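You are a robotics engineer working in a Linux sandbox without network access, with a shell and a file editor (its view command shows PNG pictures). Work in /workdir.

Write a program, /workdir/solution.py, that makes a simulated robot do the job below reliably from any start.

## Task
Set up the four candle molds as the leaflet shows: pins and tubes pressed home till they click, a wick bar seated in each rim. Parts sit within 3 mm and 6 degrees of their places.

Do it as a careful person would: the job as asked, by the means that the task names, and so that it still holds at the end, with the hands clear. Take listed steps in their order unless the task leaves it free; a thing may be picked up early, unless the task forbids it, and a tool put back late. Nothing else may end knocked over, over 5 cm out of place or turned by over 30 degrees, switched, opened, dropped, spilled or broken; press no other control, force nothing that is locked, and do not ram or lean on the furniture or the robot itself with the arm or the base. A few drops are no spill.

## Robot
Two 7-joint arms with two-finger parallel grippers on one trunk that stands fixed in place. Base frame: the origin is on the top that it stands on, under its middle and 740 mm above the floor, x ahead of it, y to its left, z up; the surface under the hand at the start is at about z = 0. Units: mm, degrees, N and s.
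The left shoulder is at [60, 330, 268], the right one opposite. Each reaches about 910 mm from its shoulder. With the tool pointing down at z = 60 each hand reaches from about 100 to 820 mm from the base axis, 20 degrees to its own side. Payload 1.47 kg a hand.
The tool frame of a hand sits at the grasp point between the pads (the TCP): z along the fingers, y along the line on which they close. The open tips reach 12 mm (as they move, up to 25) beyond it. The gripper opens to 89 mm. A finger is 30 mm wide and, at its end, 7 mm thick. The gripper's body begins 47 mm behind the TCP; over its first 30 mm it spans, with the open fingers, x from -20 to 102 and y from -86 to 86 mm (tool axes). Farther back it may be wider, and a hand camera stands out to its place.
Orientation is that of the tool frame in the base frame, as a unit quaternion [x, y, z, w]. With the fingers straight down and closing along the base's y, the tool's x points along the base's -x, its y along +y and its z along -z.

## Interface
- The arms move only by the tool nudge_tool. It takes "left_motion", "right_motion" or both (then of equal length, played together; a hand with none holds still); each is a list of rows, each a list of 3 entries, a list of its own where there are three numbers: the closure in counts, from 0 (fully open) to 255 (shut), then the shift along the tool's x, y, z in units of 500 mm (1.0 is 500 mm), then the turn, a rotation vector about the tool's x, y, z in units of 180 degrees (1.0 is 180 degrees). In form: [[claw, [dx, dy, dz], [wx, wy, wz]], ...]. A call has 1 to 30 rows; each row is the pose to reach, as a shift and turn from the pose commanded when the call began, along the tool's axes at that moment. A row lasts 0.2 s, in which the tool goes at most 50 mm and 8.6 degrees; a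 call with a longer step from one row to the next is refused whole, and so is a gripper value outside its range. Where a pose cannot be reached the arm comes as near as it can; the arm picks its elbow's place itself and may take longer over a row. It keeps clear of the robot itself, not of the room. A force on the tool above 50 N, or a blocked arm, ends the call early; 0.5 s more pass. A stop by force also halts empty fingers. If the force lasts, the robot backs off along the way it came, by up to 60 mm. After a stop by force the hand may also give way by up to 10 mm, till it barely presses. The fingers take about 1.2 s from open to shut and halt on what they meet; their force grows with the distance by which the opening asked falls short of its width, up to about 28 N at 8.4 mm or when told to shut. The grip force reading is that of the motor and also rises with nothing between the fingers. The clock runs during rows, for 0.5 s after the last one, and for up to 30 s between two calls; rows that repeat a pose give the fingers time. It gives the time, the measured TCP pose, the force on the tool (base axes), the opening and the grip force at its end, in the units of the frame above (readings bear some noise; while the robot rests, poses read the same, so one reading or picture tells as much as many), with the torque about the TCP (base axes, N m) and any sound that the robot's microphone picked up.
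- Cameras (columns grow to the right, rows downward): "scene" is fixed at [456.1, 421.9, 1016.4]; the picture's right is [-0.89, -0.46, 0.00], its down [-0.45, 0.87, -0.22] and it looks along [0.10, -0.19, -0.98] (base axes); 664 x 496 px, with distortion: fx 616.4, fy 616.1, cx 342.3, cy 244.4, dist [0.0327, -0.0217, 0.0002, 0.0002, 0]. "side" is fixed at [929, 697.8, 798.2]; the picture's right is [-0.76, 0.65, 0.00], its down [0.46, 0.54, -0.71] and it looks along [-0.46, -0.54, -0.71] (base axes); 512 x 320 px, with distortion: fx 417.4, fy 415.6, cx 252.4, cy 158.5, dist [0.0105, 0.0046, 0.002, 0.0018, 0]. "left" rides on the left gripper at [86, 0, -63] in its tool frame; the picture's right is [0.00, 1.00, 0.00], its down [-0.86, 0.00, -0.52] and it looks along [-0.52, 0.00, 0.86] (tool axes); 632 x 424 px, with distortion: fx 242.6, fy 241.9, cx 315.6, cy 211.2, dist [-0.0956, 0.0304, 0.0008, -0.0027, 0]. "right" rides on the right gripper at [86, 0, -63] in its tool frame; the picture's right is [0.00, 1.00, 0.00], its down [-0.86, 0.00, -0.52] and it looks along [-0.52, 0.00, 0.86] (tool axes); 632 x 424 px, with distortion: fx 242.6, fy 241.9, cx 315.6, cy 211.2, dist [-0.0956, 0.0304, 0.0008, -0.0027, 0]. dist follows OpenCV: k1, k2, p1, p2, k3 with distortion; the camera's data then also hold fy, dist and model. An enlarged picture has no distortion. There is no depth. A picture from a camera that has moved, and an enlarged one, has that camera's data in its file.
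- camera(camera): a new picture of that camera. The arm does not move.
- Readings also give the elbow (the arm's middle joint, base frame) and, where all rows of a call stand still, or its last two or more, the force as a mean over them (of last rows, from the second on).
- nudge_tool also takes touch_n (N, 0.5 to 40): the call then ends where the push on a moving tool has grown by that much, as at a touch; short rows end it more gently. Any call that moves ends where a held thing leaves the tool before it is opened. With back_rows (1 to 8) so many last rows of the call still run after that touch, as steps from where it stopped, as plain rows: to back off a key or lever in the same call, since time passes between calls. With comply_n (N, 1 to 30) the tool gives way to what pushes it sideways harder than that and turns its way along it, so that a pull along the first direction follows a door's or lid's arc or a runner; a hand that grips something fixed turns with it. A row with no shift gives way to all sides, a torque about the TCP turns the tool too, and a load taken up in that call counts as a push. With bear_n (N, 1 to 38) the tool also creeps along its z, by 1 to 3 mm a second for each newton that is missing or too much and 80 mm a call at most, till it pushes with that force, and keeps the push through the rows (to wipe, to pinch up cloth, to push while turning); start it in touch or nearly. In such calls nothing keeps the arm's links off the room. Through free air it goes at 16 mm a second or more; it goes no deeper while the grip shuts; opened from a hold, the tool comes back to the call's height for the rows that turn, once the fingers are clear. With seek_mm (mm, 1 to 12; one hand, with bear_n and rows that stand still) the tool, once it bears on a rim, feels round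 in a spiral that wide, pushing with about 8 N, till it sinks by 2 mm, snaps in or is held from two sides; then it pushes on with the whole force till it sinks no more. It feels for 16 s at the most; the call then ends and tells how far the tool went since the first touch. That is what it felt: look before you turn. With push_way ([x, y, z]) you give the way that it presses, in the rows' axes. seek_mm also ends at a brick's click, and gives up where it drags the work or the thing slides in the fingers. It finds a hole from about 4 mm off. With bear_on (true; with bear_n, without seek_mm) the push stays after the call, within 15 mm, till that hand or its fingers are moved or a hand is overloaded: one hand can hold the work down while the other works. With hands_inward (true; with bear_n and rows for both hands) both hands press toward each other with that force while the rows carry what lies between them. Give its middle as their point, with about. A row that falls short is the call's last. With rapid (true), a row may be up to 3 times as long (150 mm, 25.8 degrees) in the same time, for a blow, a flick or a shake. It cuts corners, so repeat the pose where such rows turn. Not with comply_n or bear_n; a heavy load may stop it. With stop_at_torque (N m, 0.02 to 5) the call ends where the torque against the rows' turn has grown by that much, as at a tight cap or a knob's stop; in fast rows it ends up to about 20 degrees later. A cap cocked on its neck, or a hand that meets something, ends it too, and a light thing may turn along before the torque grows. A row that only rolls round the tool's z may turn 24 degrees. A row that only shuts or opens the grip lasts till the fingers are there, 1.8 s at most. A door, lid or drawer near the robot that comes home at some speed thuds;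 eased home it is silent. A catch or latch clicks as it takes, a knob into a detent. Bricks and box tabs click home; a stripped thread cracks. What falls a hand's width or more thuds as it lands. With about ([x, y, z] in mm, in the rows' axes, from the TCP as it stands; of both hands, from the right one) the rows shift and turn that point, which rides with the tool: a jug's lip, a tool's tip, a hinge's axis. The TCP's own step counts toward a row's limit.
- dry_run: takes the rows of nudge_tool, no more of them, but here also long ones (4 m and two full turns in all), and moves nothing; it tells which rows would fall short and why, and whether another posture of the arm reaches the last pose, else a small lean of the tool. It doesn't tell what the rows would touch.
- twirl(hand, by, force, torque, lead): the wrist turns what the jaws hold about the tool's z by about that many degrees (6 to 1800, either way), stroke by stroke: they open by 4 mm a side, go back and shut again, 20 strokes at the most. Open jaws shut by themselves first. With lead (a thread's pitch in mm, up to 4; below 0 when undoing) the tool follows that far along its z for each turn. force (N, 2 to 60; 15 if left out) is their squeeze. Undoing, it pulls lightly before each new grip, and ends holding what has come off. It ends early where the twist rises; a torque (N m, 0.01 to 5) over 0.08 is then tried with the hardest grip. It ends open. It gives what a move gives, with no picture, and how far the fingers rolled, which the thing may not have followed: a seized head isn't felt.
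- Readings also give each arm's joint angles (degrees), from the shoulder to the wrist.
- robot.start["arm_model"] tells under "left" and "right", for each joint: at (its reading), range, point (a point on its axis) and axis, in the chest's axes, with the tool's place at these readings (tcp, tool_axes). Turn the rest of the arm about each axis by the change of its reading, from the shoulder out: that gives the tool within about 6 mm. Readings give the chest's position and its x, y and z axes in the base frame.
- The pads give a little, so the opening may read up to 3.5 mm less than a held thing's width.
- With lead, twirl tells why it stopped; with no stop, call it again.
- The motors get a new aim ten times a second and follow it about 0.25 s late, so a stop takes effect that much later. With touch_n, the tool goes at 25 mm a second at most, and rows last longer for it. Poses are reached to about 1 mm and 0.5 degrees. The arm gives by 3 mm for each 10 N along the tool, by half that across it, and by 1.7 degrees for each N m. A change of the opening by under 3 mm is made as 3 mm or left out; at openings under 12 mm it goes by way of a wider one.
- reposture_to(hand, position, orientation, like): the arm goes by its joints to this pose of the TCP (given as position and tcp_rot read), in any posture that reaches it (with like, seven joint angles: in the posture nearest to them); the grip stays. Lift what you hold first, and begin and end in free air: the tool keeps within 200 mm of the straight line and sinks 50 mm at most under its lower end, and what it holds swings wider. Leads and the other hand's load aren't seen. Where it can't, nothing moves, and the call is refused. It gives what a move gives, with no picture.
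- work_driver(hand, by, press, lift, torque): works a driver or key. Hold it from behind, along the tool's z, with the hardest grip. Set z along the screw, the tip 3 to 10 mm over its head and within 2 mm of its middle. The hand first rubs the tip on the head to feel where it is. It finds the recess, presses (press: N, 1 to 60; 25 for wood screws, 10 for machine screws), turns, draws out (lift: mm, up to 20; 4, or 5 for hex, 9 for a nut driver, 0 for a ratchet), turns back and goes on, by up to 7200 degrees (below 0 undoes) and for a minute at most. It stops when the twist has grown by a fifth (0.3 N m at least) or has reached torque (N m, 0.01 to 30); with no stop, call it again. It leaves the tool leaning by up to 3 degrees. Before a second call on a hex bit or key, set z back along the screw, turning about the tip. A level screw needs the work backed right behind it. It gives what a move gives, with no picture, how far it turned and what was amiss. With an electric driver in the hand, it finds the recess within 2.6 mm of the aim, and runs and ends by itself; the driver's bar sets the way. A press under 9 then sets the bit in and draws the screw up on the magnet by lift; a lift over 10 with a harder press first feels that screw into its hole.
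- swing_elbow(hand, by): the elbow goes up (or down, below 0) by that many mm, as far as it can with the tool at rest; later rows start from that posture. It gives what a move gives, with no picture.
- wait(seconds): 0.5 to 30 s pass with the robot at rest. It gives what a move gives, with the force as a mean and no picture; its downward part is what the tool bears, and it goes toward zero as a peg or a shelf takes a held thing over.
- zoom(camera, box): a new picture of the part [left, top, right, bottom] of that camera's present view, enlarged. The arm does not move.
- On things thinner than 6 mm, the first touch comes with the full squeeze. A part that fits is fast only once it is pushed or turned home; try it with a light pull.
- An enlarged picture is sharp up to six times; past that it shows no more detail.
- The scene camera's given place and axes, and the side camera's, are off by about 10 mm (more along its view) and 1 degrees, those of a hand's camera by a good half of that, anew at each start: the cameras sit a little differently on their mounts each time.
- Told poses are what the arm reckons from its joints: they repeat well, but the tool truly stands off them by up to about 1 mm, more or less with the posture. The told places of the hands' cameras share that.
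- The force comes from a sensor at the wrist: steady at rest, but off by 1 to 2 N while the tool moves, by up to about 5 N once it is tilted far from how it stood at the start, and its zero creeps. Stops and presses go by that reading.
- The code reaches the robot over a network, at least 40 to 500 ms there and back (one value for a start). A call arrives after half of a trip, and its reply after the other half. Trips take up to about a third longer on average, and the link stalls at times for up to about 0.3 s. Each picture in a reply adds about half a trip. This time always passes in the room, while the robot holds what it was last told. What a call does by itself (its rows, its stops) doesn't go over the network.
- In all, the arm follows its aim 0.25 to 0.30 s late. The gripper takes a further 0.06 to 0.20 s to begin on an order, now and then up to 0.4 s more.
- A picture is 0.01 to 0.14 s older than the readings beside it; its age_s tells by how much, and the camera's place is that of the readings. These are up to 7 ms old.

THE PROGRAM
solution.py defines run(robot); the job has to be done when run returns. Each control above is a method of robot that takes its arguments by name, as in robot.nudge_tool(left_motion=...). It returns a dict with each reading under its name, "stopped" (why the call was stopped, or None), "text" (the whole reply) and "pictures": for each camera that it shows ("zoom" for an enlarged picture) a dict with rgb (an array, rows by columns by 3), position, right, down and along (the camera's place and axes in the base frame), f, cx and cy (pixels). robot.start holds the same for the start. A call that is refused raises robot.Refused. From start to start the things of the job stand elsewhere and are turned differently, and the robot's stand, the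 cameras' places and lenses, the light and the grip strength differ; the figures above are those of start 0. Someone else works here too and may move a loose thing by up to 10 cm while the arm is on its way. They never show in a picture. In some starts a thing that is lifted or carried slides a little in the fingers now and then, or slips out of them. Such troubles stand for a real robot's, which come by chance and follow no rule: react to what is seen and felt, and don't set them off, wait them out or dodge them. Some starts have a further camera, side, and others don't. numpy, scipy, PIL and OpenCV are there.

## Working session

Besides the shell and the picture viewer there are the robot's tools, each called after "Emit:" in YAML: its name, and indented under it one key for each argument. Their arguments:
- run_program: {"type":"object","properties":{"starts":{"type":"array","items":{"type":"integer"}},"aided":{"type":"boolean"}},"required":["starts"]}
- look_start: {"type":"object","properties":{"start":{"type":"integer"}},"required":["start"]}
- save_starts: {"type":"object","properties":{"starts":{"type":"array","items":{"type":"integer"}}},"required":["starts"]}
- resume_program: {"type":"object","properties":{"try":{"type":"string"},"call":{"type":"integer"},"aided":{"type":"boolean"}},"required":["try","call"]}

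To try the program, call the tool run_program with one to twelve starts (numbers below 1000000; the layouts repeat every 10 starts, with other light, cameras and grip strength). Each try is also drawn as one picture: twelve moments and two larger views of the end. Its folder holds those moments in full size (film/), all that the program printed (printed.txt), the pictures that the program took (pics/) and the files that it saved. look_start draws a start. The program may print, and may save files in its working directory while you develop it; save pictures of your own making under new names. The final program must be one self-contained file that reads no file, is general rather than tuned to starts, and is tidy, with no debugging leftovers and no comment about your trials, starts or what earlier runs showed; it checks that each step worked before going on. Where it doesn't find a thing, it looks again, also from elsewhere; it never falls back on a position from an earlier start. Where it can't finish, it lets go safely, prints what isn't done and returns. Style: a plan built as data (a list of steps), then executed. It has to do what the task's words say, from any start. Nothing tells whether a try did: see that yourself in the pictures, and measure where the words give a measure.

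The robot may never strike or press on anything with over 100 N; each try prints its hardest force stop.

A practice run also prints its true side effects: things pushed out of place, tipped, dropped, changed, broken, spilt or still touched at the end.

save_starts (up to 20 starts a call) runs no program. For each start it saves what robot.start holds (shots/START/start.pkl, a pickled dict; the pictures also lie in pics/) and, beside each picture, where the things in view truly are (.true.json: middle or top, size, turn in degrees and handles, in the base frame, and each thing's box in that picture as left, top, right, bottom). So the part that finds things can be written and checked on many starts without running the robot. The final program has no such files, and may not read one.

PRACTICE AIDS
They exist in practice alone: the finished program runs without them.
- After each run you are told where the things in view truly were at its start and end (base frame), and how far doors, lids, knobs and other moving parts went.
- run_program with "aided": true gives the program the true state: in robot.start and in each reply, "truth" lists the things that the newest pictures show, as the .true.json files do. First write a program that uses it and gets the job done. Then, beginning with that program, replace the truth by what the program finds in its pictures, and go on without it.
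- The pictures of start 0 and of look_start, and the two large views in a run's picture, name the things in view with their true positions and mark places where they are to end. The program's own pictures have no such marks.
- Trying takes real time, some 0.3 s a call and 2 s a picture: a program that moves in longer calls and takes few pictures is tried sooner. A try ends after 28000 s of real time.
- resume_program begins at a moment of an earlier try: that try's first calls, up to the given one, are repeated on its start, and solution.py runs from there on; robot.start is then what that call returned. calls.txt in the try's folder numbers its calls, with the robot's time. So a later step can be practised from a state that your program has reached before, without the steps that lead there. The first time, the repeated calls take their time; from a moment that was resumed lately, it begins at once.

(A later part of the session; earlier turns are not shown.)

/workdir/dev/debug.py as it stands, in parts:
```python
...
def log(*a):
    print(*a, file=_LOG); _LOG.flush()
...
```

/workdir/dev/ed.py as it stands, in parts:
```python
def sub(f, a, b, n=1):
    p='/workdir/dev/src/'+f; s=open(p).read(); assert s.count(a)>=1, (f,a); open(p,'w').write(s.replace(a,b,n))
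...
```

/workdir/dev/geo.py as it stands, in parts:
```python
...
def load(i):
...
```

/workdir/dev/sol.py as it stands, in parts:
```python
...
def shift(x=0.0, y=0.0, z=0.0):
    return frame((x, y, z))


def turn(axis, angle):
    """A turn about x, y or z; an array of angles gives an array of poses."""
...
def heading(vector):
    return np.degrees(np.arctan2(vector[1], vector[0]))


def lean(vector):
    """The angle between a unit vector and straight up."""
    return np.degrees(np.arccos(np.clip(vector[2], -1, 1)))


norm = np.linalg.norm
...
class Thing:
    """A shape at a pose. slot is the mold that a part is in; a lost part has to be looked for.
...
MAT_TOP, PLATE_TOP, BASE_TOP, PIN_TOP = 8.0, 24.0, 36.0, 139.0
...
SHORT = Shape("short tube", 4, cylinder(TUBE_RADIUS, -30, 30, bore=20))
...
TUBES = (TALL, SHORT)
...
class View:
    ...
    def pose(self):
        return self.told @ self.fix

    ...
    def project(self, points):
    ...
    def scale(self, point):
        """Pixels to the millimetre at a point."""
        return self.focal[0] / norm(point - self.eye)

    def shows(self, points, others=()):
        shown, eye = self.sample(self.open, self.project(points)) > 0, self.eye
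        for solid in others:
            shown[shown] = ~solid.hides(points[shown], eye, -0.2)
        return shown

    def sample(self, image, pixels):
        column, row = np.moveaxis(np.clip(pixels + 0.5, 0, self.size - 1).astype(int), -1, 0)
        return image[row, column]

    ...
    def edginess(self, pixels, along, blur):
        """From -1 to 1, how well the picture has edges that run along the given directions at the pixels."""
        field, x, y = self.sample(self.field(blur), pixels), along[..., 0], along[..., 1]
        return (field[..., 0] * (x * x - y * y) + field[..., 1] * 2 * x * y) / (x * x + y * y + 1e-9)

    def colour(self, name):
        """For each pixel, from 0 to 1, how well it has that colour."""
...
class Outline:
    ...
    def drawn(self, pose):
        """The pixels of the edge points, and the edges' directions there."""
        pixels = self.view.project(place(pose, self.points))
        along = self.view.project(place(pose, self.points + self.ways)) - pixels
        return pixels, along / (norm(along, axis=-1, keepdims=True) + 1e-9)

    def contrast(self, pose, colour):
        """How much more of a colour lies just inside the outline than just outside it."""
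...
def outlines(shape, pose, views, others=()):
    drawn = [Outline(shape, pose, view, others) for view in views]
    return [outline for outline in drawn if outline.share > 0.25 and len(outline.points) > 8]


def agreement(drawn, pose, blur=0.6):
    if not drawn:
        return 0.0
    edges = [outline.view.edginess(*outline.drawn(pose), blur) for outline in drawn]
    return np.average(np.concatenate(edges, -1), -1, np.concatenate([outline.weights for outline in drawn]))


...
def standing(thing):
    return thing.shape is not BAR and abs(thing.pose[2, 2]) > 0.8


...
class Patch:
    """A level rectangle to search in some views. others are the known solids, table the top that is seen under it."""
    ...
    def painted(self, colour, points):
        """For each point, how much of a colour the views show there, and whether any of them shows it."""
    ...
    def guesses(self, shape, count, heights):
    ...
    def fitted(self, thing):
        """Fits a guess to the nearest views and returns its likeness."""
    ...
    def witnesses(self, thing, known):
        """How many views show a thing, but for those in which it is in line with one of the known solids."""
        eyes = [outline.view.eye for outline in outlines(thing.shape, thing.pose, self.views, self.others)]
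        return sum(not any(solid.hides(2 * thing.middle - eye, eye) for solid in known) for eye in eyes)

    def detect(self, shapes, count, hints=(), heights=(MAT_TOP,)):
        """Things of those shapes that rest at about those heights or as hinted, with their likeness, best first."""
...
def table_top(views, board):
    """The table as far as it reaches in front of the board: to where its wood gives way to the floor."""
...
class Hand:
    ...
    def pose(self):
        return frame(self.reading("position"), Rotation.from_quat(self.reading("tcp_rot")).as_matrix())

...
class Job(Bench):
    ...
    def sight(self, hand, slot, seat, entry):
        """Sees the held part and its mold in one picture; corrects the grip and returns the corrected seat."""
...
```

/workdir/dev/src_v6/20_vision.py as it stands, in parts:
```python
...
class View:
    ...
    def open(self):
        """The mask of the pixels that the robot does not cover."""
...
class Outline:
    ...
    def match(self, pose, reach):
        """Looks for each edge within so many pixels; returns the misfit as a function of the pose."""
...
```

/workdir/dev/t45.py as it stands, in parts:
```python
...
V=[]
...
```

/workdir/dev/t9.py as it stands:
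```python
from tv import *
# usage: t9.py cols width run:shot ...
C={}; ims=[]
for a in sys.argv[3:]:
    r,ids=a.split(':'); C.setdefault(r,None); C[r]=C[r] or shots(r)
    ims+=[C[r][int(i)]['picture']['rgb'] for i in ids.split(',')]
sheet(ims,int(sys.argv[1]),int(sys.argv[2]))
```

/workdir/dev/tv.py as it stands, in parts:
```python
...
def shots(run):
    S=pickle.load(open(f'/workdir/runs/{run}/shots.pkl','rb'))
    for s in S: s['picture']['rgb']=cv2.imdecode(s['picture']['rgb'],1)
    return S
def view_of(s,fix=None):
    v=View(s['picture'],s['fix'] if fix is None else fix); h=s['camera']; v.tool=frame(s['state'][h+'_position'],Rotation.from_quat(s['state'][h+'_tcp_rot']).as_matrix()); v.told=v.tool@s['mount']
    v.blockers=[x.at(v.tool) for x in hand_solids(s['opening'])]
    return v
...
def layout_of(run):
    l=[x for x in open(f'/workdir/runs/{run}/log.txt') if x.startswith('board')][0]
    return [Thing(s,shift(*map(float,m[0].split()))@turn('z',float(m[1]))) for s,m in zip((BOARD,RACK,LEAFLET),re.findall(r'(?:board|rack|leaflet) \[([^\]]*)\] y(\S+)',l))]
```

```bash
cd /workdir; sed -n '/^def peaks/,$p' dev/src/25_finding.py; cat dev/t31.py; grep -E "^board" runs/035_start89/log.txt | cut -c1-250
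```

```text
def peaks(image, size, least, count):
    """The flat indices of the highest local maxima."""
    found = np.flatnonzero((image == ndimage.maximum_filter(image, size)) & (image > least))
    return found[np.argsort(-image.ravel()[found])][:count]


class Patch:
    """A level rectangle to search in some views. others are the known solids, table the top that is seen under it."""

    def __init__(self, views, pose, half, others=(), table=None):
        self.views, self.pose, self.half, self.table = views, pose, half, table
        self.others = [solid.grown(4) if solid.half[0] < 3 else solid for solid in others]

    def grid(self, height, cell):
        x, y = np.meshgrid(*(np.arange(-size, size + 1, cell) for size in self.half))
        return place(raised(self.pose, height), np.dstack([x, y, 0 * x]))

    def painted(self, colour, points):
        """For each point, how much of a colour the views show there, and whether any of them shows it."""
        total, count = np.zeros((2, *points.shape[:-1]), "f4")
        for view in self.views:
            shown = view.shows(points, self.others)
            if self.table:
                shown &= self.table.distance(view.eye + (points - view.eye) / (1 - points[..., 2:] / view.eye[2])) < 1
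            total[shown] += view.sample(view.colour(colour), view.project(points[shown]))
            count += shown
        return np.stack([total / np.maximum(count, 1), np.minimum(count, 1)], -1)

    def oblongs(self, colour, height, cell, length, width, count):
        """The poses, x along the length, of the best oblongs of a colour."""
        points = self.grid(height, cell)
        painted = self.painted(colour, points)
        reach = round((np.hypot(length, width) / 2 + 3 + width / 5) / cell)
        x, y = np.meshgrid(*[np.arange(-reach, reach + 1) * cell] * 2)
        angles, responses = np.arange(0, 180, 12), []
        for angle in np.radians(angles):
            beyond = np.maximum(np.abs(x * np.cos(angle) + y * np.sin(angle)) - length / 2,
                                np.abs(y * np.cos(angle) - x * np.sin(angle)) - width / 2)
            inside, rim = (cv2.filter2D(painted, -1, zone / zone.sum(), borderType=cv2.BORDER_CONSTANT)
                           for zone in (beyond < 0, (beyond > 2) & (beyond < 3 + width / 5)))
            responses.append(inside[..., 0] / (0.4 + 0.6 * inside[..., 1]) - 0.8 * rim[..., 0] / (rim[..., 1] + 0.01))
        best, which = np.max(responses, 0), np.argmax(responses, 0).ravel()
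        return [frame(points.reshape(-1, 3)[i], self.pose[:3, :3]) @ turn("z", angles[which[i]])
                for i in peaks(best, round(width * 0.8 / cell), 0.2, count)]

    def rims(self, shape, count):
        """The poses of standing tubes whose rims the views seem to show."""
        middles = self.grid(MAT_TOP + shape.length, 2.5)
        angle = np.radians(np.arange(0, 360, 20))
        ring, way = np.c_[np.cos(angle), np.sin(angle), 0 * angle], np.c_[-np.sin(angle), np.cos(angle), 0 * angle]
        total, seen = np.zeros((2, *middles.shape[:-1]))
        for view in self.views:
            shown = view.shows(middles, self.others)
            points = middles[shown][:, None] + ring * 21.5
            pixels = view.project(points)
            blur = max(1.5, round(view.scale(self.pose[:3, 3])))
            total[shown] += view.edginess(pixels, view.project(points + way) - pixels, blur).mean(1)
            seen += shown
        return [shift(*middles.reshape(-1, 3)[i] - (0, 0, shape.length / 2))
                for i in peaks(total / np.maximum(seen, 1), 15, 0.2, count)]

    def afloat(self, shape, poses):
        """How far lying things are from resting on the table or the known solids with both of their halves."""
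        balls = load_balls(shape, np.eye(4), 21)
        centres, radius = place(poses, balls[:, :3]), {PIN: 2, BAR: 7}.get(shape, TUBE_RADIUS)
        gaps = np.minimum(gap(centres[..., None, :], radius, self.others), centres[..., 2] - radius)
        return np.maximum(np.maximum(gaps[..., :11].min(-1), gaps[..., 10:].min(-1)), -gaps.min(-1))

    def rods(self, count):
        """The poses of fallen pins: from small red spots, the ways in which the views show a resting brass rod."""
        ways = (turn("z", np.arange(0, 360, 1.5))[:, None] @ turn("y", np.arange(55, 126, 2.5))).reshape(-1, 4, 4)
        found = []
        for height in range(2, 60, 8):
            points = self.grid(height, 2)
            red = self.painted("red", points)[..., 0]
            spots = ndimage.gaussian_filter(red, 1) - 3 * ndimage.gaussian_filter(red, 5)
            for head in points.reshape(-1, 3)[peaks(spots, 9, 0.05, 6)]:
                poses = frame(head) @ ways @ shift(z=4.5 - PIN.length / 2)
                shaft, merit = place(poses, np.outer(np.linspace(-55, 45, 21), (0, 0, 1))), 0
                for view in self.views:
                    pixels = view.project(shaft)
                    edges = view.edginess(pixels, pixels[:, -1:] - pixels[:, :1], 1.5)
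                    merit = merit + (edges * view.sample(view.colour("wood"), pixels)).mean(1)
                best = np.argsort(-merit)[:200]
                merit = merit[best] - np.maximum(self.afloat(PIN, poses[best]) - 4, 0) / 20
                found.append((merit.max(), poses[best[merit.argmax()]]))
        return [pose for _, pose in sorted(found, key=lambda entry: -entry[0])[:count]]

    def guesses(self, shape, count, heights):
        if shape is PIN:
            return self.rods(count)
        if shape is BAR:
            spots = [spot for height in heights for spot in self.oblongs("yellow", height + 8, 2, 56, BAR_WIDTH, count)]
            return [spot @ shift(z=-2) @ turn("x", roll) for spot in spots for roll in (0, 90, -90, 180)]
        spots = [spot for height in heights for spot in self.oblongs("grey", height + 24, 3, shape.length, 46, count)]
        return [spot @ shift(z=-2) @ turn("y", 90) for spot in spots] + self.rims(shape, min(count, 4))

    def fitted(self, thing):
        """Fits a guess to the nearest views and returns its likeness."""
        near = sorted(self.views, key=lambda view: -view.scale(thing.middle))
        near = [outline.view for outline in outlines(thing.shape, thing.pose, near, self.others)][:4]
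        if standing(thing):
            plays = [(2.5, 2.5, 0.5, 1.5) if thing.shape is PIN else (4, 4, 1.5, 0.5)]
        else:
            plays = [(10, 5, 3, 6) if thing.shape in TUBES else (3, 3, 3, 6), (2, 2, 1.5, 3)]
        for play in plays:
            thing.pose, score = refit(thing, near, *play, self.others, 3)
            if score < 0.2:
                return 0.0
        afloat = 0 if standing(thing) else self.afloat(thing.shape, thing.pose)
        return likeness(thing, near, self.others) - max(afloat - (3 if thing.shape is PIN else 6), 0) / 30

    def witnesses(self, thing, known):
        """How many views show a thing, but for those in which it is in line with one of the known solids."""
        eyes = [outline.view.eye for outline in outlines(thing.shape, thing.pose, self.views, self.others)]
        return sum(not any(solid.hides(2 * thing.middle - eye, eye) for solid in known) for eye in eyes)

    def detect(self, shapes, count, hints=(), heights=(MAT_TOP,)):
        """Things of those shapes that rest at about those heights or as hinted, with their likeness, best first."""
        things = [*hints, *(Thing(shape, pose) for shape in shapes for pose in self.guesses(shape, count, heights))]
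        kept, taken = [], [solid for solid in self.others if solid.half[0] > 7]
        for thing, score in sorted([(thing, self.fitted(thing)) for thing in things], key=lambda item: -item[1]):
            core, room = thing.middle, 12 * (thing.shape in TUBES)
            if room and not standing(thing):
                core, room = core + np.outer((-20, 0, 20), thing.pose[:3, 2]), 18
            if score > 0.25 and all(solid.distance(core).min() > room for solid in taken):
                kept.append((thing, score))
                taken += [solid.grown(5 * (thing.shape not in TUBES)) for solid in thing.solids]
        return kept


def table_top(views, board):
    """The table as far as it reaches in front of the board: to where its wood gives way to the floor."""
    patch = Patch(views, board @ shift(y=260), (380, 100))
    painted = patch.painted("wood", patch.grid(0, 4)).sum(1)
    wood = painted[:, 0] / (painted[:, 1] + 1)
    drop = wood[:-4] - wood[4:]
    edge = 166 + 4 * (drop.argmax() if drop.max() > 0.2 else len(drop))
    return box((0, edge - 1000, 0), (4000, 2000, 20)).at(board)
from tv import *
from off import *
run='029_start58'; S=shots(run); board,rack,leaf=layout_of(run)
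sol.log=lambda *a:print(*a); sol.show=lambda t:f"{t.shape.name} {t.middle} t{lean(t.pose[:3,2]):.0f}"
for ids in ((45,46),(49,50),(52,53),(55,56)):
    j=bench(8,2); j.board,j.rack,j.leaflet=board,rack,leaf; j.table=box((0,-810,0),(4000,2000,20)).at(board.pose)
    for p in j.parts:
        if p.slot is not None: p.pose=j.seat(p.shape,p.slot)
    p=min(j.loose(SHORT),key=lambda p:norm(p.middle-(742,-231,31))); p.lost=True
    V=[view_of(S[i]) for i in ids]; c=np.array((557,-56.)) if ids[0]==45 else np.array((670,-116.)); t0=time.time()
    j.recheck(V,c); j.claim(V,shift(*c),(190,190),True); print(ids,round(time.time()-t0,1),[sol.show(p) for p in j.lost()])
board [ 602.1 -174.8   -0. ] y-44.9 t0.0 T[602.0, -175.0, 17.0] y135.0 t0 rack [ 566.8 -210.8   -0. ] y-44.9 t0.0 T[567.0, -211.0, 22.0] y135.0 t0 leaflet [ 449.5 -484.5    0. ] y-46.7 t0.0 T[453.0, -483.0, 133.0] y133.0 t0 right fix [-0.36, 4.65, -4
```

```bash
cd /workdir/dev; python3 t9.py 4 400 035_start89:0,1,2,3,4,5,6,7,8,9,10,11,12,13
```

```text
(no output)
```

View /workdir/dev/a.png

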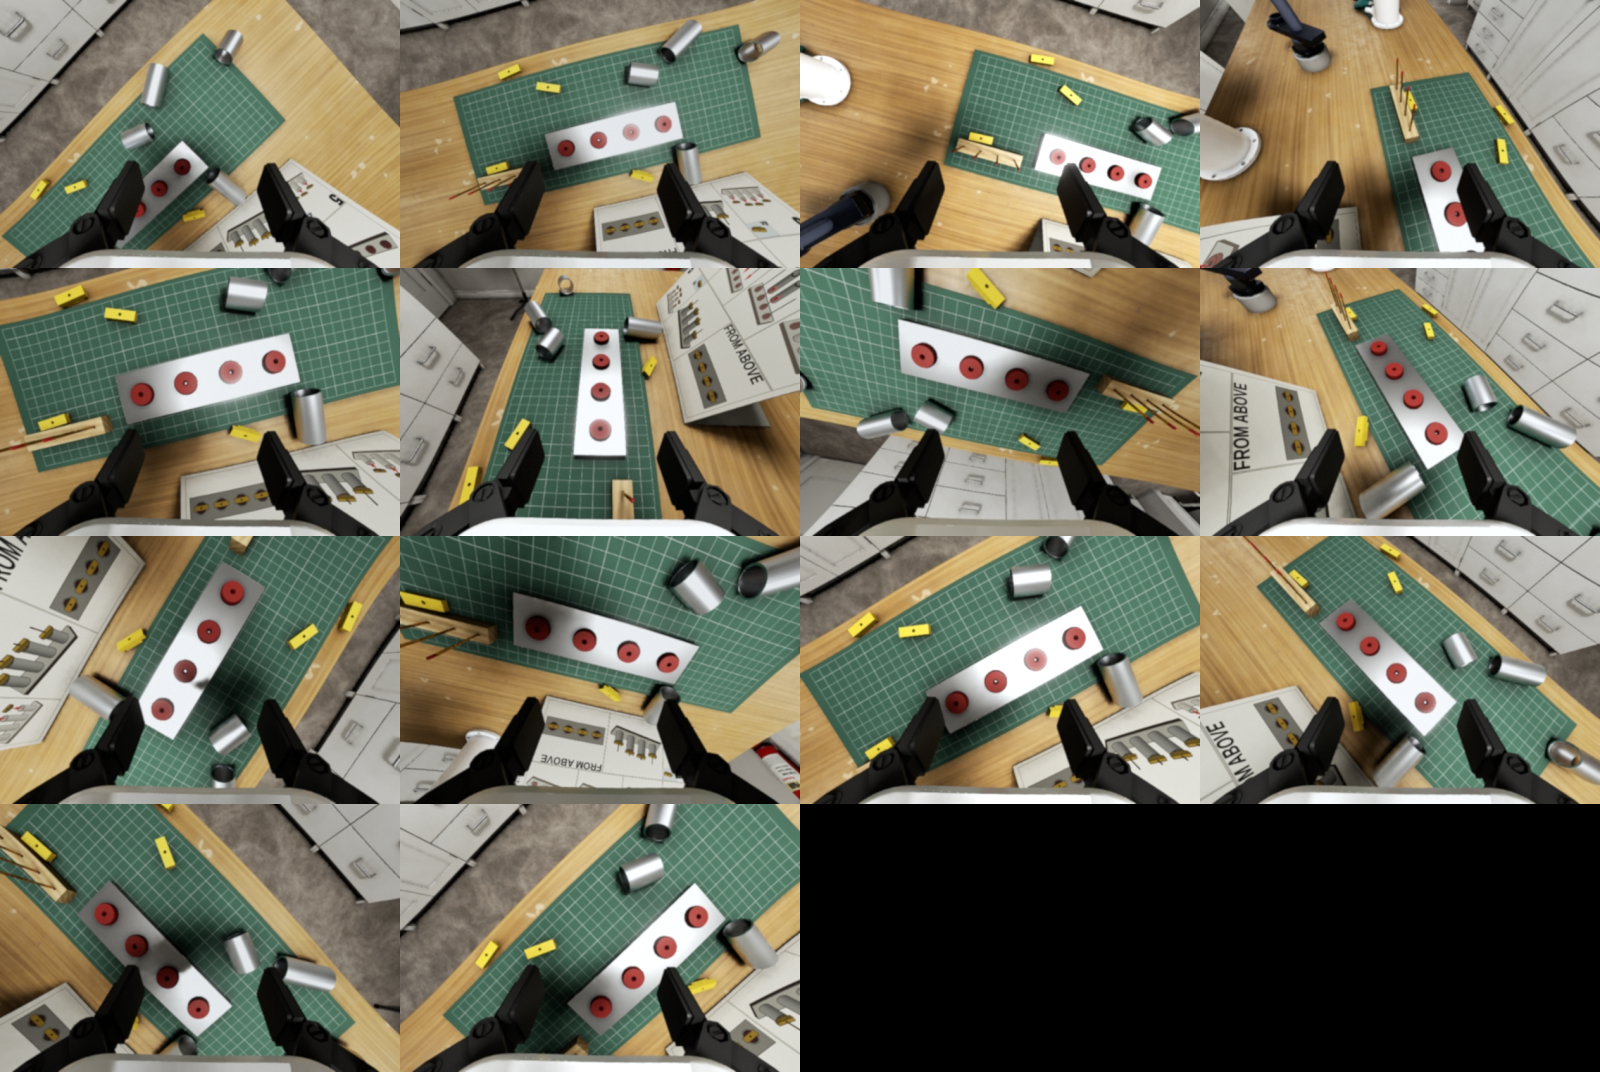

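```bash
cd /workdir/dev; sed -n '/def colour/,/^class Outline/p' src/20_vision.py; sed -n '/^def refit/,/^def tip_slip/p' src/25_finding.py; cat > t48.py <<'E'
from tv import *
import sol
sol.log=lambda *a:None
for run in sys.argv[1:]:
    S=shots(run); board,rack,leaf=layout_of(run); fix=S[11]['fix']; V=[view_of(s,fix) for s in S[:10]]
    T=[t for s in S[:10] for t in s['truth'] if 'tube' in t['name']]; T=list({t['name']+str(round(t['centre'][0]/30)):t for t in T}.values())
    patch=Patch(V,board.pose,(480,240),board.solids+rack.solids+leaf.solids,table_top(V,board.pose))
    t=max(T,key=lambda t:t['centre'][0]); print(run,t['centre'],t['yaw'],t['tilt']); c=np.array(t['centre'])
    for shape in TUBES:
        for n,g in enumerate(patch.guesses(shape,16,(MAT_TOP,))):
            if norm(g[:2,3]-c[:2])<60:
                th=Thing(shape,g); sc=patch.fitted(th); print('  ',shape.name,n,g[:3,3],round(heading(g[:3,2])),'->',th.middle,round(heading(th.pose[:3,2])),round(lean(th.pose[:3,2])),round(sc,2))
    th=Thing(SHORT,shift(*c)@turn('z',t['yaw'])@turn('x',t['tilt'])); sc=patch.fitted(th); print('   truth',th.middle,round(heading(th.pose[:3,2])),round(sc,2),len(outlines(SHORT,th.pose,V,patch.others)))
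    pts=c+np.array([[0,0,0.]]); print('   grey',[round(float(v.sample(v.colour('grey'),v.project(c+np.random.default_rng(0).normal(size=(200,3))*8)).mean()),2) for v in V if v.shows(pts,patch.others)[0]], 'painted',patch.painted('grey',c+np.array([[0,0,3.]])))
E
python3 t48.py 035_start79 035_start89 031_start59
```

```text
    def colour(self, name):
        """For each pixel, from 0 to 1, how well it has that colour."""
        if name not in self.fields:
            red, green, blue = np.moveaxis(self.rgb / (self.rgb.sum(2, keepdims=True) + 20), -1, 0)
            lit = self.rgb.sum(2) / 60 - 1
            cues = {"green": [(green - red) / 0.05 - 0.4, (green - blue) / 0.02 + 0.5],
                    "red": [(red - green - 2 * np.abs(green - blue)) / 0.1 - 1],
                    "yellow": [(green - blue - 0.7 * (red - green)) / 0.05 - 2.2, (red - green) / 0.02 + 2],
                    "wood": [(red - blue) / 0.25],
                    "grey": [2 - (red - blue) / 0.05, 2 - (green - red) / 0.03, lit]}[name]
            self.fields[name] = np.clip(np.min(cues, 0), 0, 1)
        return self.fields[name]


class Outline:
def refit(thing, views, along, across, sink, tilt, others=(), tries=4):
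    """Fits a resting thing that may be off by so many mm along, across and in height, and so many degrees in tilt."""
    spin = 8.0 if thing.shape is not PIN else 3.0
    turns = (tilt, tilt, 0) if standing(thing) else (2 * tilt if thing.shape is BAR else 0, min(tilt, spin), spin)
    return fit(thing.shape, thing.pose, views, [along, across, sink, *turns], others, level_axes(thing), tries)


def likeness(thing, views, others):
    """How well the views show a thing: mostly by its edges, and by its colour where that is its own."""
    drawn = outlines(thing.shape, thing.pose, views, others)
    edges = float(agreement(drawn, thing.pose))
    if drawn and thing.shape is PIN:
        head = place(thing.pose, np.outer([50, 52, 54, 56], (0, 0, 1)))
        red = max(each.view.sample(each.view.colour("red"), each.view.project(head)).mean() for each in drawn)
        return edges + min(red, 0.5) / 2 - 0.17
    if standing(thing) or not drawn:
        return edges
    colour = "yellow" if thing.shape is BAR else "grey"
    return 0.7 * edges + 0.3 * np.mean([outline.contrast(thing.pose, colour) for outline in drawn])


def tip_slip(view, pin):
035_start79 [931.0, -398.0, 29.0] 61.0 103
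   truth [ 931.4 -397.8   28.5] -28 0.56 5
   grey [0.95, 0.49, 0.05, 0.13] painted [[0.2 1. ]]
035_start89 [931.0, -398.0, 29.0] 61.0 103
   truth [ 930.6 -397.7   28.8] -29 0.52 3
   grey [0.97, 0.5, 0.04] painted [[0.3 1. ]]
031_start59 [931.0, -398.0, 29.0] 61.0 103
   tall tube 16 [ 912.4 -396.5   53. ] 0 -> [ 920.4 -390.3   53.6] 31 0 0.29
   tall tube 18 [ 923.  -375.3   53. ] 0 -> [ 921.1 -389.5   53.8] 47 0 0.3
   truth [ 931.6 -397.8   30. ] -29 0.57 4
   grey [0.98, 0.63, 0.07, 0.33] painted [[0.3 1. ]]
```

```bash
cd /workdir/dev; sed -n '/^class Outline/,/^def outlines/p' src/20_vision.py; cat > t50.py <<'E'
import glob,re,numpy as np
good={}
for f in sorted(glob.glob('/workdir/runs/03[145]_*/log.txt')):
    for l in open(f):
        m=re.match(r'(claim|locate) (\w+ \w+) \[([^\]]*)\] y(\S+) t(\S+) T\[([^\]]*)\] y\S+ t\S+ (\S+)',l)
        if not m: continue
        p=np.array(m[3].split(),float); t=np.array(m[6].split(','),float); s=float(m[7]); k=(m[1],m[2].split()[1],'stand' if min(float(m[5]),180-float(m[5]))<30 and 'bar' not in m[2] else 'lie')
        if np.linalg.norm(p-t)<12: good.setdefault(k,[]).append(s)
        elif s>0.36: print(f.split('/')[3],m[1],m[2],p,m[5],'off',round(np.linalg.norm(p-t)),s)
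for k,v in sorted(good.items()): print(k,len(v),np.sort(v)[:8],np.median(v))
E
python3 t50.py
```

```text
class Outline:
    """The edges of a shape that one view should show, in the shape's own frame."""

    def __init__(self, shape, pose, view, others):
        eye = place(inverse(pose), view.eye[None])[0]
        points, ways = [], []
        for solid in shape.solids:
            edge, way = solid.edges(eye, shape.spacing)
            hidden = np.any([other.hides(edge, eye, -0.25 if other is solid else 0.2)
                             for other in shape.solids], 0)
            points.append(edge[~hidden])
            ways.append(way[~hidden])
        points, ways = np.vstack(points), np.vstack(ways)
        shown = view.shows(place(pose, points), others)
        self.view, self.points, self.ways = view, points[shown], ways[shown]
        self.share = shown.mean()
        self.weights = norm(np.diff(view.project(place(pose, np.stack([self.points, self.points + self.ways]))),
                                    axis=0)[0], axis=-1)

    def drawn(self, pose):
        """The pixels of the edge points, and the edges' directions there."""
        pixels = self.view.project(place(pose, self.points))
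        along = self.view.project(place(pose, self.points + self.ways)) - pixels
        return pixels, along / (norm(along, axis=-1, keepdims=True) + 1e-9)

    def contrast(self, pose, colour):
        """How much more of a colour lies just inside the outline than just outside it."""
        hull = cv2.convexHull(self.drawn(pose)[0].astype("f4"))[:, 0]
        sides = np.roll(hull, -1, 0) - hull
        lengths = norm(sides, axis=1) + 1e-6
        outward = np.c_[sides[:, 1], -sides[:, 0]] / lengths[:, None] * 4 * self.view.scale(pose[:3, 3])
        border = hull + np.linspace(0.1, 0.9, 5)[:, None, None] * sides
        inside, outside = (self.view.sample(self.view.colour(colour), border + way) for way in (-outward, outward))
        return np.average((inside - outside).mean(0), weights=lengths)

    def match(self, pose, reach):
        """Looks for each edge within so many pixels; returns the misfit as a function of the pose."""
        pixels, along = self.drawn(pose)
        normal = np.c_[-along[:, 1], along[:, 0]]
        offsets = np.linspace(-reach - 1, reach + 1, 31)
        spots = (pixels[:, None] + offsets[:, None] * normal[:, None]).astype("f4")
        slope = sum(cv2.remap(image, spots, None, cv2.INTER_CUBIC) * normal[:, axis, None, None]
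                    for axis, image in enumerate(self.view.slopes))
        strength = norm(slope, axis=2)
        before, peak, after = strength[:, :-2], strength[:, 1:-1], strength[:, 2:]
        merit = (peak >= before) * (peak > after) * peak / (peak + 0.05) / (1 + (offsets[1:-1] / reach) ** 2)
        best = np.arange(len(pixels)), merit.argmax(1)
        between = (after - before)[best] / np.maximum(2 * (2 * peak - before - after)[best], 1e-6)
        found = offsets[1:-1][best[1]] + np.clip(between, -0.5, 0.5) * (offsets[1] - offsets[0])
        target = (pixels * normal).sum(1) + found
        weight = (merit[best] > 0) * peak[best] / (peak[best] + 0.03)
        return lambda at: weight * ((self.view.project(place(at, self.points)) * normal).sum(-1) - target)


def outlines(shape, pose, views, others=()):
031_start55 locate short tube [ 852.2 -456.3   35.9] 87.4 off 86 0.47
031_start62 claim tall tube [ 418.  -261.1   52.8] 107.2 off 280 0.38
031_start62 claim tall tube [ 408.4 -266.9   52. ] 84.3 off 285 0.37
031_start63 locate short tube [ 555.4 -151.7   37.6] 0.1 off 46 0.51
031_start65 locate tall tube [ 642.3 -250.1   52. ] 0.3 off 25 0.76
034_start74 claim wick pin [ 329.3 -213.2   37.3] 75.3 off 92 0.49
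035_start72 claim tall tube [ 461.1 -316.9   47.8] 90.0 off 214 0.37
035_start72 locate tall tube [ 482.4 -202.6   52.4] 0.2 off 21 0.57
035_start79 claim short tube [ 502.4 -154.3   38. ] 0.0 off 223 0.47
035_start79 claim tall tube [ 511.  -157.6   46.2] 85.4 off 158 0.4
035_start79 claim tall tube [ 615.1 -264.4   53.4] 83.6 off 226 0.42
035_start79 claim short tube [ 577.9 -193.1   48.8] 102.0 off 145 0.43
035_start83 claim wick pin [305.6 -68.4  64.7] 1.4 off 41 0.81
035_start83 claim short tube [ 904.7 -322.9   29.6] 97.5 off 93 0.58
035_start89 claim tall tube [ 569.  -205.6   49.8] 101.5 off 198 0.49
035_start89 claim tall tube [ 448.  -342.1   49.4] 92.0 off 167 0.42
('claim', 'bar', 'lie') 119 [0.62 0.63 0.64 0.64 0.68 0.68 0.69 0.69] 0.81
('claim', 'pin', 'stand') 116 [0.43 0.5  0.5  0.57 0.57 0.57 0.58 0.6 ] 0.78
('claim', 'tube', 'lie') 127 [0.4  0.49 0.5  0.51 0.52 0.52 0.53 0.53] 0.62
('claim', 'tube', 'stand') 7 [0.47 0.8  0.81 0.83 0.85 0.89 0.91] 0.83
('locate', 'bar', 'lie') 186 [0.76 0.77 0.77 0.8  0.8  0.81 0.81 0.81] 0.94
('locate', 'pin', 'stand') 125 [0.73 0.77 0.78 0.78 0.78 0.79 0.79 0.79] 0.86
('locate', 'tube', 'lie') 277 [0.53 0.56 0.57 0.58 0.58 0.59 0.59 0.59] 0.74
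('locate', 'tube', 'stand') 515 [0.51 0.59 0.59 0.6  0.6  0.61 0.61 0.61] 0.79
```

```bash
cd /workdir/dev; sed -n '/^def outlines/,/^def fit/p' src/20_vision.py; python3 - <<'E'
from ed import *
sub('25_finding.py','''        """For each point, how much of a colour the views show there, and whether any of them shows it."""''','''        """For each point, how much of a colour the views show there, and whether any of them shows it.

        Steep views count most: shiny things mirror their surroundings in slanting ones.
        """''')
sub('25_finding.py','''            total[shown] += view.sample(view.colour(colour), view.project(points[shown]))
            count += shown
        return np.stack([total / np.maximum(count, 1), np.minimum(count, 1)], -1)''','''            sight = view.eye - points[shown]
            weight = (sight[:, 2] / norm(sight, axis=1)) ** 4
            total[shown] += weight * view.sample(view.colour(colour), view.project(points[shown]))
            count[shown] += weight
        return np.stack([total / (count + 1e-6), np.sign(count)], -1)''')
E
sh build.sh; python3 t48.py 035_start79 035_start89 031_start59
cat > t49.py <<'E'
from tv import *
import sol,glob
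sol.log=lambda *a:None
def feats(th,patch):
    near = sorted(patch.views, key=lambda view: -view.scale(th.middle))
    dr=outlines(th.shape, th.pose, near, patch.others)[:4]
    if not dr: return [0]*5
    e=np.concatenate([o.view.edginess(*o.drawn(th.pose),1.0) for o in dr]); w=np.concatenate([o.weights for o in dr]); side=np.concatenate([np.abs(o.ways[:,2])>.9 for o in dr])
    av=lambda m:float((e*w)[m].sum()/(w[m].sum()+1e-6))
    return [float(agreement(dr,th.pose)),av(side),av(~side),np.mean([o.contrast(th.pose,'grey') for o in dr]),len(dr)]
out=[]
runs=[f.split('/')[3] for f in sorted(glob.glob('/workdir/runs/03[145]_*/shots.pkl'))][int(sys.argv[1])::2]
for run in runs:
    S=[s for s in pickle.load(open(f'/workdir/runs/{run}/shots.pkl','rb')) if 'fix' in s][:11]
    for s in S: s['picture']['rgb']=cv2.imdecode(s['picture']['rgb'],1)
    board,rack,leaf=layout_of(run); fix=S[10]['fix']; V=[view_of(s,fix) for s in S[:10]]; table=table_top(V,board.pose); O=board.solids+rack.solids+leaf.solids
    T=[t for s in S[:10] for t in s['truth'] if 'tube' in t['name']]
    for name,views,area,half,H in (('all',V,board.pose,(480,240),(8,)),('b',V[1:2]+V[5:6],rack.pose,(190,190),(8,28)),('c',V[4:5]+V[7:8],rack.pose,(190,190),(8,28))):
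        patch=Patch(views,area,half,O,table)
        for th,sc in patch.detect(TUBES,16,(),H):
            d=min(norm(t['centre']-th.middle) for t in T if th.shape.name.split()[0] in t['name'])
            out.append((run,name,th.shape.name,th.pose,standing(th),d,sc,patch.witnesses(th,[]),*feats(th,patch)))
    print(run,[(o[2][:1],round(o[5]),round(o[6],2)) for o in out if o[0]==run and o[1]=='all'],flush=True)
pickle.dump(out,open(f'feat{sys.argv[1]}.pkl','wb'))
E
(timeout 560 python3 t49.py 0 > o1.txt & timeout 560 python3 t49.py 1 > o2.txt; wait); cat o1.txt o2.txt | sed 's/np.float64//g'
```

```text
def outlines(shape, pose, views, others=()):
    drawn = [Outline(shape, pose, view, others) for view in views]
    return [outline for outline in drawn if outline.share > 0.25 and len(outline.points) > 8]


def agreement(drawn, pose, blur=0.6):
    if not drawn:
        return 0.0
    edges = [outline.view.edginess(*outline.drawn(pose), blur) for outline in drawn]
    return np.average(np.concatenate(edges, -1), -1, np.concatenate([outline.weights for outline in drawn]))


def polished(drawn, pose, change, spread, axes, reaches):
    """Robust least squares on the edges, with the spread as a prior on the change of pose."""
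    probes = np.vstack([np.zeros(6), np.eye(6) * 0.05])
    for reach in reaches:
        misfits = [outline.match(displaced(pose, change, axes), reach) for outline in drawn]
        for _ in range(3):
            poses = displaced(pose, change + probes, axes)
            errors = np.concatenate([misfit(poses) for misfit in misfits], -1)
            slope = (errors[1:] - errors[0]).T / 0.05
            weight = 0.3 / (1 + (errors[0] / max(0.5, reach / 4)) ** 2)
            normal = slope.T @ (slope * weight[:, None]) + np.diag(spread ** -2.0)
            change = change - np.linalg.solve(normal, slope.T @ (weight * errors[0]) + change / spread ** 2)
    return change


def fit(shape, pose, views, spread, others=(), axes=np.eye(3), tries=4):
035_start79 [931.0, -398.0, 29.0] 61.0 103
   tall tube 15 [ 928.8 -399.2   30. ] -45 -> [ 941.1 -404.4   28.1] -28 101 0.45
   short tube 14 [ 941.5 -399.2   30. ] -21 -> [ 931.5 -397.9   28.4] -28 102 0.56
   truth [ 931.4 -397.8   28.5] -28 0.56 5
   grey [0.95, 0.49, 0.05, 0.13] painted [[0.7 1. ]]
035_start89 [931.0, -398.0, 29.0] 61.0 103
   tall tube 6 [ 929.2 -399.1   30. ] -45 -> [ 938.9 -402.1   26.1] -29 107 0.35
   short tube 5 [ 920.7 -394.9   30. ] -45 -> [ 930.4 -397.6   29. ] -28 103 0.53
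   truth [ 930.6 -397.7   28.7] -28 0.52 3
   grey [0.97, 0.5, 0.04] painted [[0.8 1. ]]
031_start59 [931.0, -398.0, 29.0] 61.0 103
   tall tube 4 [ 929.7 -400.4   30. ] -33 -> [ 940.9 -403.    27. ] -30 106 0.5
   tall tube 16 [ 912.4 -396.5   53. ] 0 -> [ 920.5 -390.4   53.6] 26 0 0.29
   tall tube 18 [ 923.  -375.3   53. ] 0 -> [ 919.8 -388.8   53.8] 71 0 0.3
   short tube 5 [ 942.4 -400.4   30. ] -21 -> [ 931.7 -397.8   30. ] -29 103 0.56
   short tube 6 [ 925.4 -391.9   30. ] -21 -> [ 931.6 -397.8   30.2] -29 103 0.56
   truth [ 931.7 -397.8   30.1] -29 0.56 4
   grey [0.98, 0.63, 0.07, 0.33] painted [[0.7 1. ]]
031_start54 [('t', 2, np.float32(0.58)), ('t', 1, np.float32(0.55)), ('s', 1, np.float32(0.48)), ('s', 1, np.float32(0.4))]
031_start58 [('s', 1, np.float32(0.68)), ('s', 3, np.float32(0.61)), ('t', 3, np.float32(0.6)), ('t', 3, np.float32(0.53))]
031_start60 [('t', 1, np.float32(0.68)), ('s', 1, np.float32(0.65)), ('s', 3, np.float32(0.64)), ('t', 1, np.float32(0.55))]
031_start62 [('s', 2, np.float32(0.69)), ('t', 1, np.float32(0.58)), ('s', 2, np.float32(0.57)), ('s', 155, np.float32(0.57)), ('t', 674, 0.29), ('t', 618, 0.26)]
031_start64 [('t', 2, np.float32(0.65)), ('t', 1, np.float32(0.61)), ('s', 1, np.float32(0.56)), ('s', 2, np.float32(0.54))]
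031_start67 [('t', 2, np.float32(0.76)), ('s', 1, np.float32(0.6)), ('t', 1, np.float32(0.58)), ('s', 1, np.float32(0.57)), ('s', 296, 0.33)]
034_start74 [('t', 2, np.float32(0.62)), ('s', 2, np.float32(0.6)), ('t', 2, np.float32(0.58)), ('s', 2, np.float32(0.55))]
034_start77 [('t', 2, np.float32(0.76)), ('t', 2, np.float32(0.61)), ('s', 2, np.float32(0.58)), ('s', 1, np.float32(0.56)), ('s', 295, 0.3)]
035_start70 [('s', 1, np.float32(0.7)), ('s', 1, np.float32(0.67)), ('t', 1, np.float32(0.66)), ('t', 2, np.float32(0.56))]
035_start72 [('s', 1, np.float32(0.65)), ('s', 1, np.float32(0.65)), ('t', 1, np.float32(0.61)), ('t', 1, np.float32(0.59)), ('t', 613, 0.3)]
035_start76 [('s', 1, np.float32(0.67)), ('t', 1, np.float32(0.66)), ('s', 0, np.float32(0.62)), ('t', 8, np.float32(0.51))]
035_start79 [('s', 3, np.float32(0.7)), ('t', 1, np.float32(0.63)), ('t', 2, np.float32(0.61)), ('s', 1, np.float32(0.56))]
035_start83 [('t', 1, np.float32(0.65)), ('s', 2, np.float32(0.62)), ('t', 1, np.float32(0.59)), ('s', 1, np.float32(0.57))]
035_start86 [('s', 1, np.float32(0.66)), ('t', 1, np.float32(0.65)), ('t', 3, np.float32(0.64)), ('s', 2, np.float32(0.6)), ('s', 752, (0.3))]
031_start55 [('t', 1, np.float32(0.68)), ('s', 1, np.float32(0.66)), ('s', 1, np.float32(0.65)), ('t', 0, np.float32(0.63))]
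031_start59 [('s', 3, np.float32(0.71)), ('t', 0, np.float32(0.63)), ('t', 2, np.float32(0.57)), ('s', 1, np.float32(0.56))]
031_start61 [('t', 2, np.float32(0.67)), ('s', 1, np.float32(0.65)), ('t', 1, np.float32(0.53)), ('s', 1, np.float32(0.5))]
031_start63 [('s', 6, np.float32(0.63)), ('t', 1, np.float32(0.63)), ('t', 0, np.float32(0.6)), ('s', 1, np.float32(0.56))]
031_start65 [('t', 1, np.float32(0.67)), ('s', 1, np.float32(0.66)), ('t', 1, np.float32(0.64)), ('s', 1, np.float32(0.61))]
031_start68 [('s', 1, np.float32(0.68)), ('s', 1, np.float32(0.65)), ('t', 1, np.float32(0.64)), ('t', 1, np.float32(0.59))]
034_start75 [('t', 2, np.float32(0.65)), ('t', 3, np.float32(0.62)), ('s', 3, np.float32(0.62)), ('s', 3, np.float32(0.54))]
034_start85 [('t', 1, np.float32(0.7)), ('t', 3, np.float32(0.63)), ('s', 1, np.float32(0.63)), ('s', 1, np.float32(0.61))]
035_start71 [('s', 1, np.float32(0.68)), ('t', 1, np.float32(0.63)), ('s', 2, np.float32(0.56)), ('t', 1, np.float32(0.53))]
035_start73 [('t', 1, np.float32(0.66)), ('s', 3, np.float32(0.63)), ('t', 1, np.float32(0.6)), ('s', 2, np.float32(0.52))]
035_start78 [('s', 1, np.float32(0.65)), ('s', 1, np.float32(0.63)), ('t', 2, np.float32(0.61)), ('t', 2, np.float32(0.58))]
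035_start80 [('s', 2, np.float32(0.68)), ('s', 1, np.float32(0.65)), ('t', 1, np.float32(0.63)), ('t', 0, np.float32(0.6)), ('s', 397, np.float32(0.26))]
035_start84 [('t', 3, np.float32(0.67)), ('t', 1, np.float32(0.56)), ('s', 1, np.float32(0.53)), ('s', 2, np.float32(0.51))]
035_start89 [('s', 2, np.float32(0.7)), ('t', 1, np.float32(0.6)), ('t', 1, np.float32(0.57)), ('s', 1, np.float32(0.54))]
```

```bash
cd /workdir/dev; cat > t51.py <<'E'
from tv import *
F=pickle.load(open('feat0.pkl','rb'))+pickle.load(open('feat1.pkl','rb'))
np.set_printoptions(precision=2)
print('phantoms (score, witnesses, edges, sides, ends, contrast, n)')
for f in sorted([f for f in F if f[5]>14],key=lambda f:-f[6])[:22]: print(f[0][4:],f[1],f[2][:5],f[3][:3,3].round(),'st' if f[4] else 'ly',round(f[5]),np.array(f[6:],float))
print('true')
for f in sorted([f for f in F if f[5]<=14],key=lambda f:f[6])[:22]: print(f[0][4:],f[1],f[2][:5],f[3][:3,3].round(),'st' if f[4] else 'ly',round(f[5]),np.array(f[6:],float))
G=np.array([f[6:] for f in F if f[5]<=14],float); print(np.percentile(G,[1,5,25,50],axis=0))
E
python3 t51.py
```

```text
phantoms (score, witnesses, edges, sides, ends, contrast, n)
start86 c short [641. 319.  30.] ly 290 [0.68 1.   0.75 0.89 0.39 0.51 1.  ]
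start70 c tall  [705. 275.  28.] ly 149 [0.58 2.   0.62 0.67 0.49 0.48 2.  ]
start62 all short [ 752. -365.   30.] ly 155 [0.57 6.   0.59 0.65 0.53 0.36 4.  ]
start68 c short [ 527. -435.   50.] ly 219 [0.57 1.   0.69 0.87 0.39 0.29 1.  ]
start71 c short [ 644. -483.   31.] ly 212 [0.55 2.   0.67 0.71 0.6  0.27 2.  ]
start86 c short [746. 318.  34.] ly 230 [0.55 2.   0.7  0.74 0.63 0.2  2.  ]
start61 c tall  [ 490. -471.   51.] ly 160 [0.54 2.   0.63 0.76 0.29 0.34 2.  ]
start79 c short [ 823. -225.   31.] ly 107 [0.54 2.   0.58 0.54 0.54 0.45 2.  ]
start83 c tall  [ 498. -466.   50.] ly 237 [0.51 2.   0.64 0.85 0.19 0.24 2.  ]
start63 c tall  [ 499. -468.   49.] ly 235 [0.5  2.   0.63 0.84 0.17 0.21 2.  ]
start78 c short [ 579. -477.   52.] ly 158 [0.5  1.   0.61 0.42 0.61 0.24 1.  ]
start61 c short [ 642. -474.   31.] ly 207 [0.49 2.   0.61 0.73 0.54 0.21 2.  ]
start86 b short [749. 320.  34.] ly 230 [0.49 2.   0.5  0.73 0.35 0.46 2.  ]
start72 c short [ 641. -407.   30.] ly 111 [0.48 2.   0.5  0.51 0.43 0.42 2.  ]
start76 c tall  [642. -41.  51.] ly 349 [0.48 1.   0.55 0.27 0.67 0.3  1.  ]
start62 c short [ 687. -343.   38.] st 190 [ 0.47  1.    0.47  0.15  0.55 -0.12  1.  ]
start62 c tall  [ 380. -472.   51.] ly 273 [0.46 2.   0.53 0.82 0.27 0.31 2.  ]
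start67 c tall  [ 452. -354.   51.] ly 231 [0.46 2.   0.44 0.54 0.22 0.51 2.  ]
start65 b short [ 398. -327.   51.] ly 476 [0.45 2.   0.59 0.79 0.41 0.12 2.  ]
start70 c tall  [582.   1.  50.] ly 258 [0.45 2.   0.49 0.76 0.1  0.35 2.  ]
start62 c short [ 638. -409.   30.] ly 108 [0.45 1.   0.6  0.61 0.55 0.1  1.  ]
start65 c tall  [ 390. -312.   49.] ly 353 [0.45 1.   0.55 0.35 0.65 0.2  1.  ]
true
start54 all short [ 727. -623.   30.] ly 1 [0.4  2.   0.51 0.6  0.37 0.15 2.  ]
start54 b short [ 702. -414.   30.] ly 1 [0.48 2.   0.56 0.61 0.45 0.29 2.  ]
start64 c short [ 703. -414.   31.] ly 1 [0.48 2.   0.59 0.4  0.6  0.21 2.  ]
start54 all short [ 702. -415.   31.] ly 1 [0.48 8.   0.56 0.55 0.5  0.19 4.  ]
start61 all short [ 852. -377.   30.] ly 1 [0.5  7.   0.39 0.27 0.41 0.38 4.  ]
start76 all tall  [646. 302.  29.] ly 8 [0.51 9.   0.62 0.79 0.34 0.24 4.  ]
start84 all short [ 702. -414.   33.] ly 2 [0.51 8.   0.58 0.44 0.56 0.36 4.  ]
start59 b tall  [ 603. -398.   30.] ly 1 [0.51 2.   0.54 0.7  0.38 0.45 2.  ]
start73 all short [ 830. -265.   31.] ly 2 [0.52 8.   0.65 0.72 0.57 0.22 4.  ]
start89 b tall  [ 603. -399.   29.] ly 2 [0.52 2.   0.56 0.71 0.39 0.45 2.  ]
start62 c short [ 568. -494.   34.] ly 6 [0.52 1.   0.57 0.59 0.53 0.42 1.  ]
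start61 b short [ 790. -329.   30.] ly 2 [0.53 2.   0.55 0.46 0.52 0.47 2.  ]
start84 c short [ 703. -415.   31.] ly 1 [0.53 2.   0.58 0.46 0.54 0.41 2.  ]
start71 all tall  [ 711. -564.   32.] ly 1 [0.53 5.   0.58 0.61 0.48 0.41 4.  ]
start61 all tall  [ 711. -565.   31.] ly 1 [0.53 5.   0.54 0.6  0.45 0.5  4.  ]
start58 all tall  [ 936. -338.   31.] ly 3 [0.53 6.   0.63 0.79 0.48 0.31 4.  ]
start84 all short [ 727. -623.   31.] ly 1 [0.53 5.   0.65 0.74 0.51 0.27 4.  ]
start89 all short [ 931. -398.   28.] ly 1 [0.54 3.   0.59 0.64 0.53 0.4  3.  ]
start74 c tall  [ 649. -310.   28.] ly 7 [0.54 2.   0.68 0.78 0.44 0.2  2.  ]
start64 all short [ 701. -414.   33.] ly 2 [0.54 8.   0.61 0.51 0.57 0.38 4.  ]
start75 all short [ 915. -368.   31.] ly 3 [0.54 6.   0.64 0.77 0.5  0.32 4.  ]
start54 all tall  [ 792. -338.   27.] ly 1 [0.55 6.   0.71 0.7  0.64 0.16 4.  ]
[[0.48 1.73 0.51 0.36 0.37 0.15 1.73]
 [0.52 2.   0.55 0.47 0.44 0.23 2.  ]
 [0.58 2.   0.64 0.62 0.53 0.39 2.  ]
 [0.63 5.   0.69 0.7  0.59 0.47 4.  ]]
```

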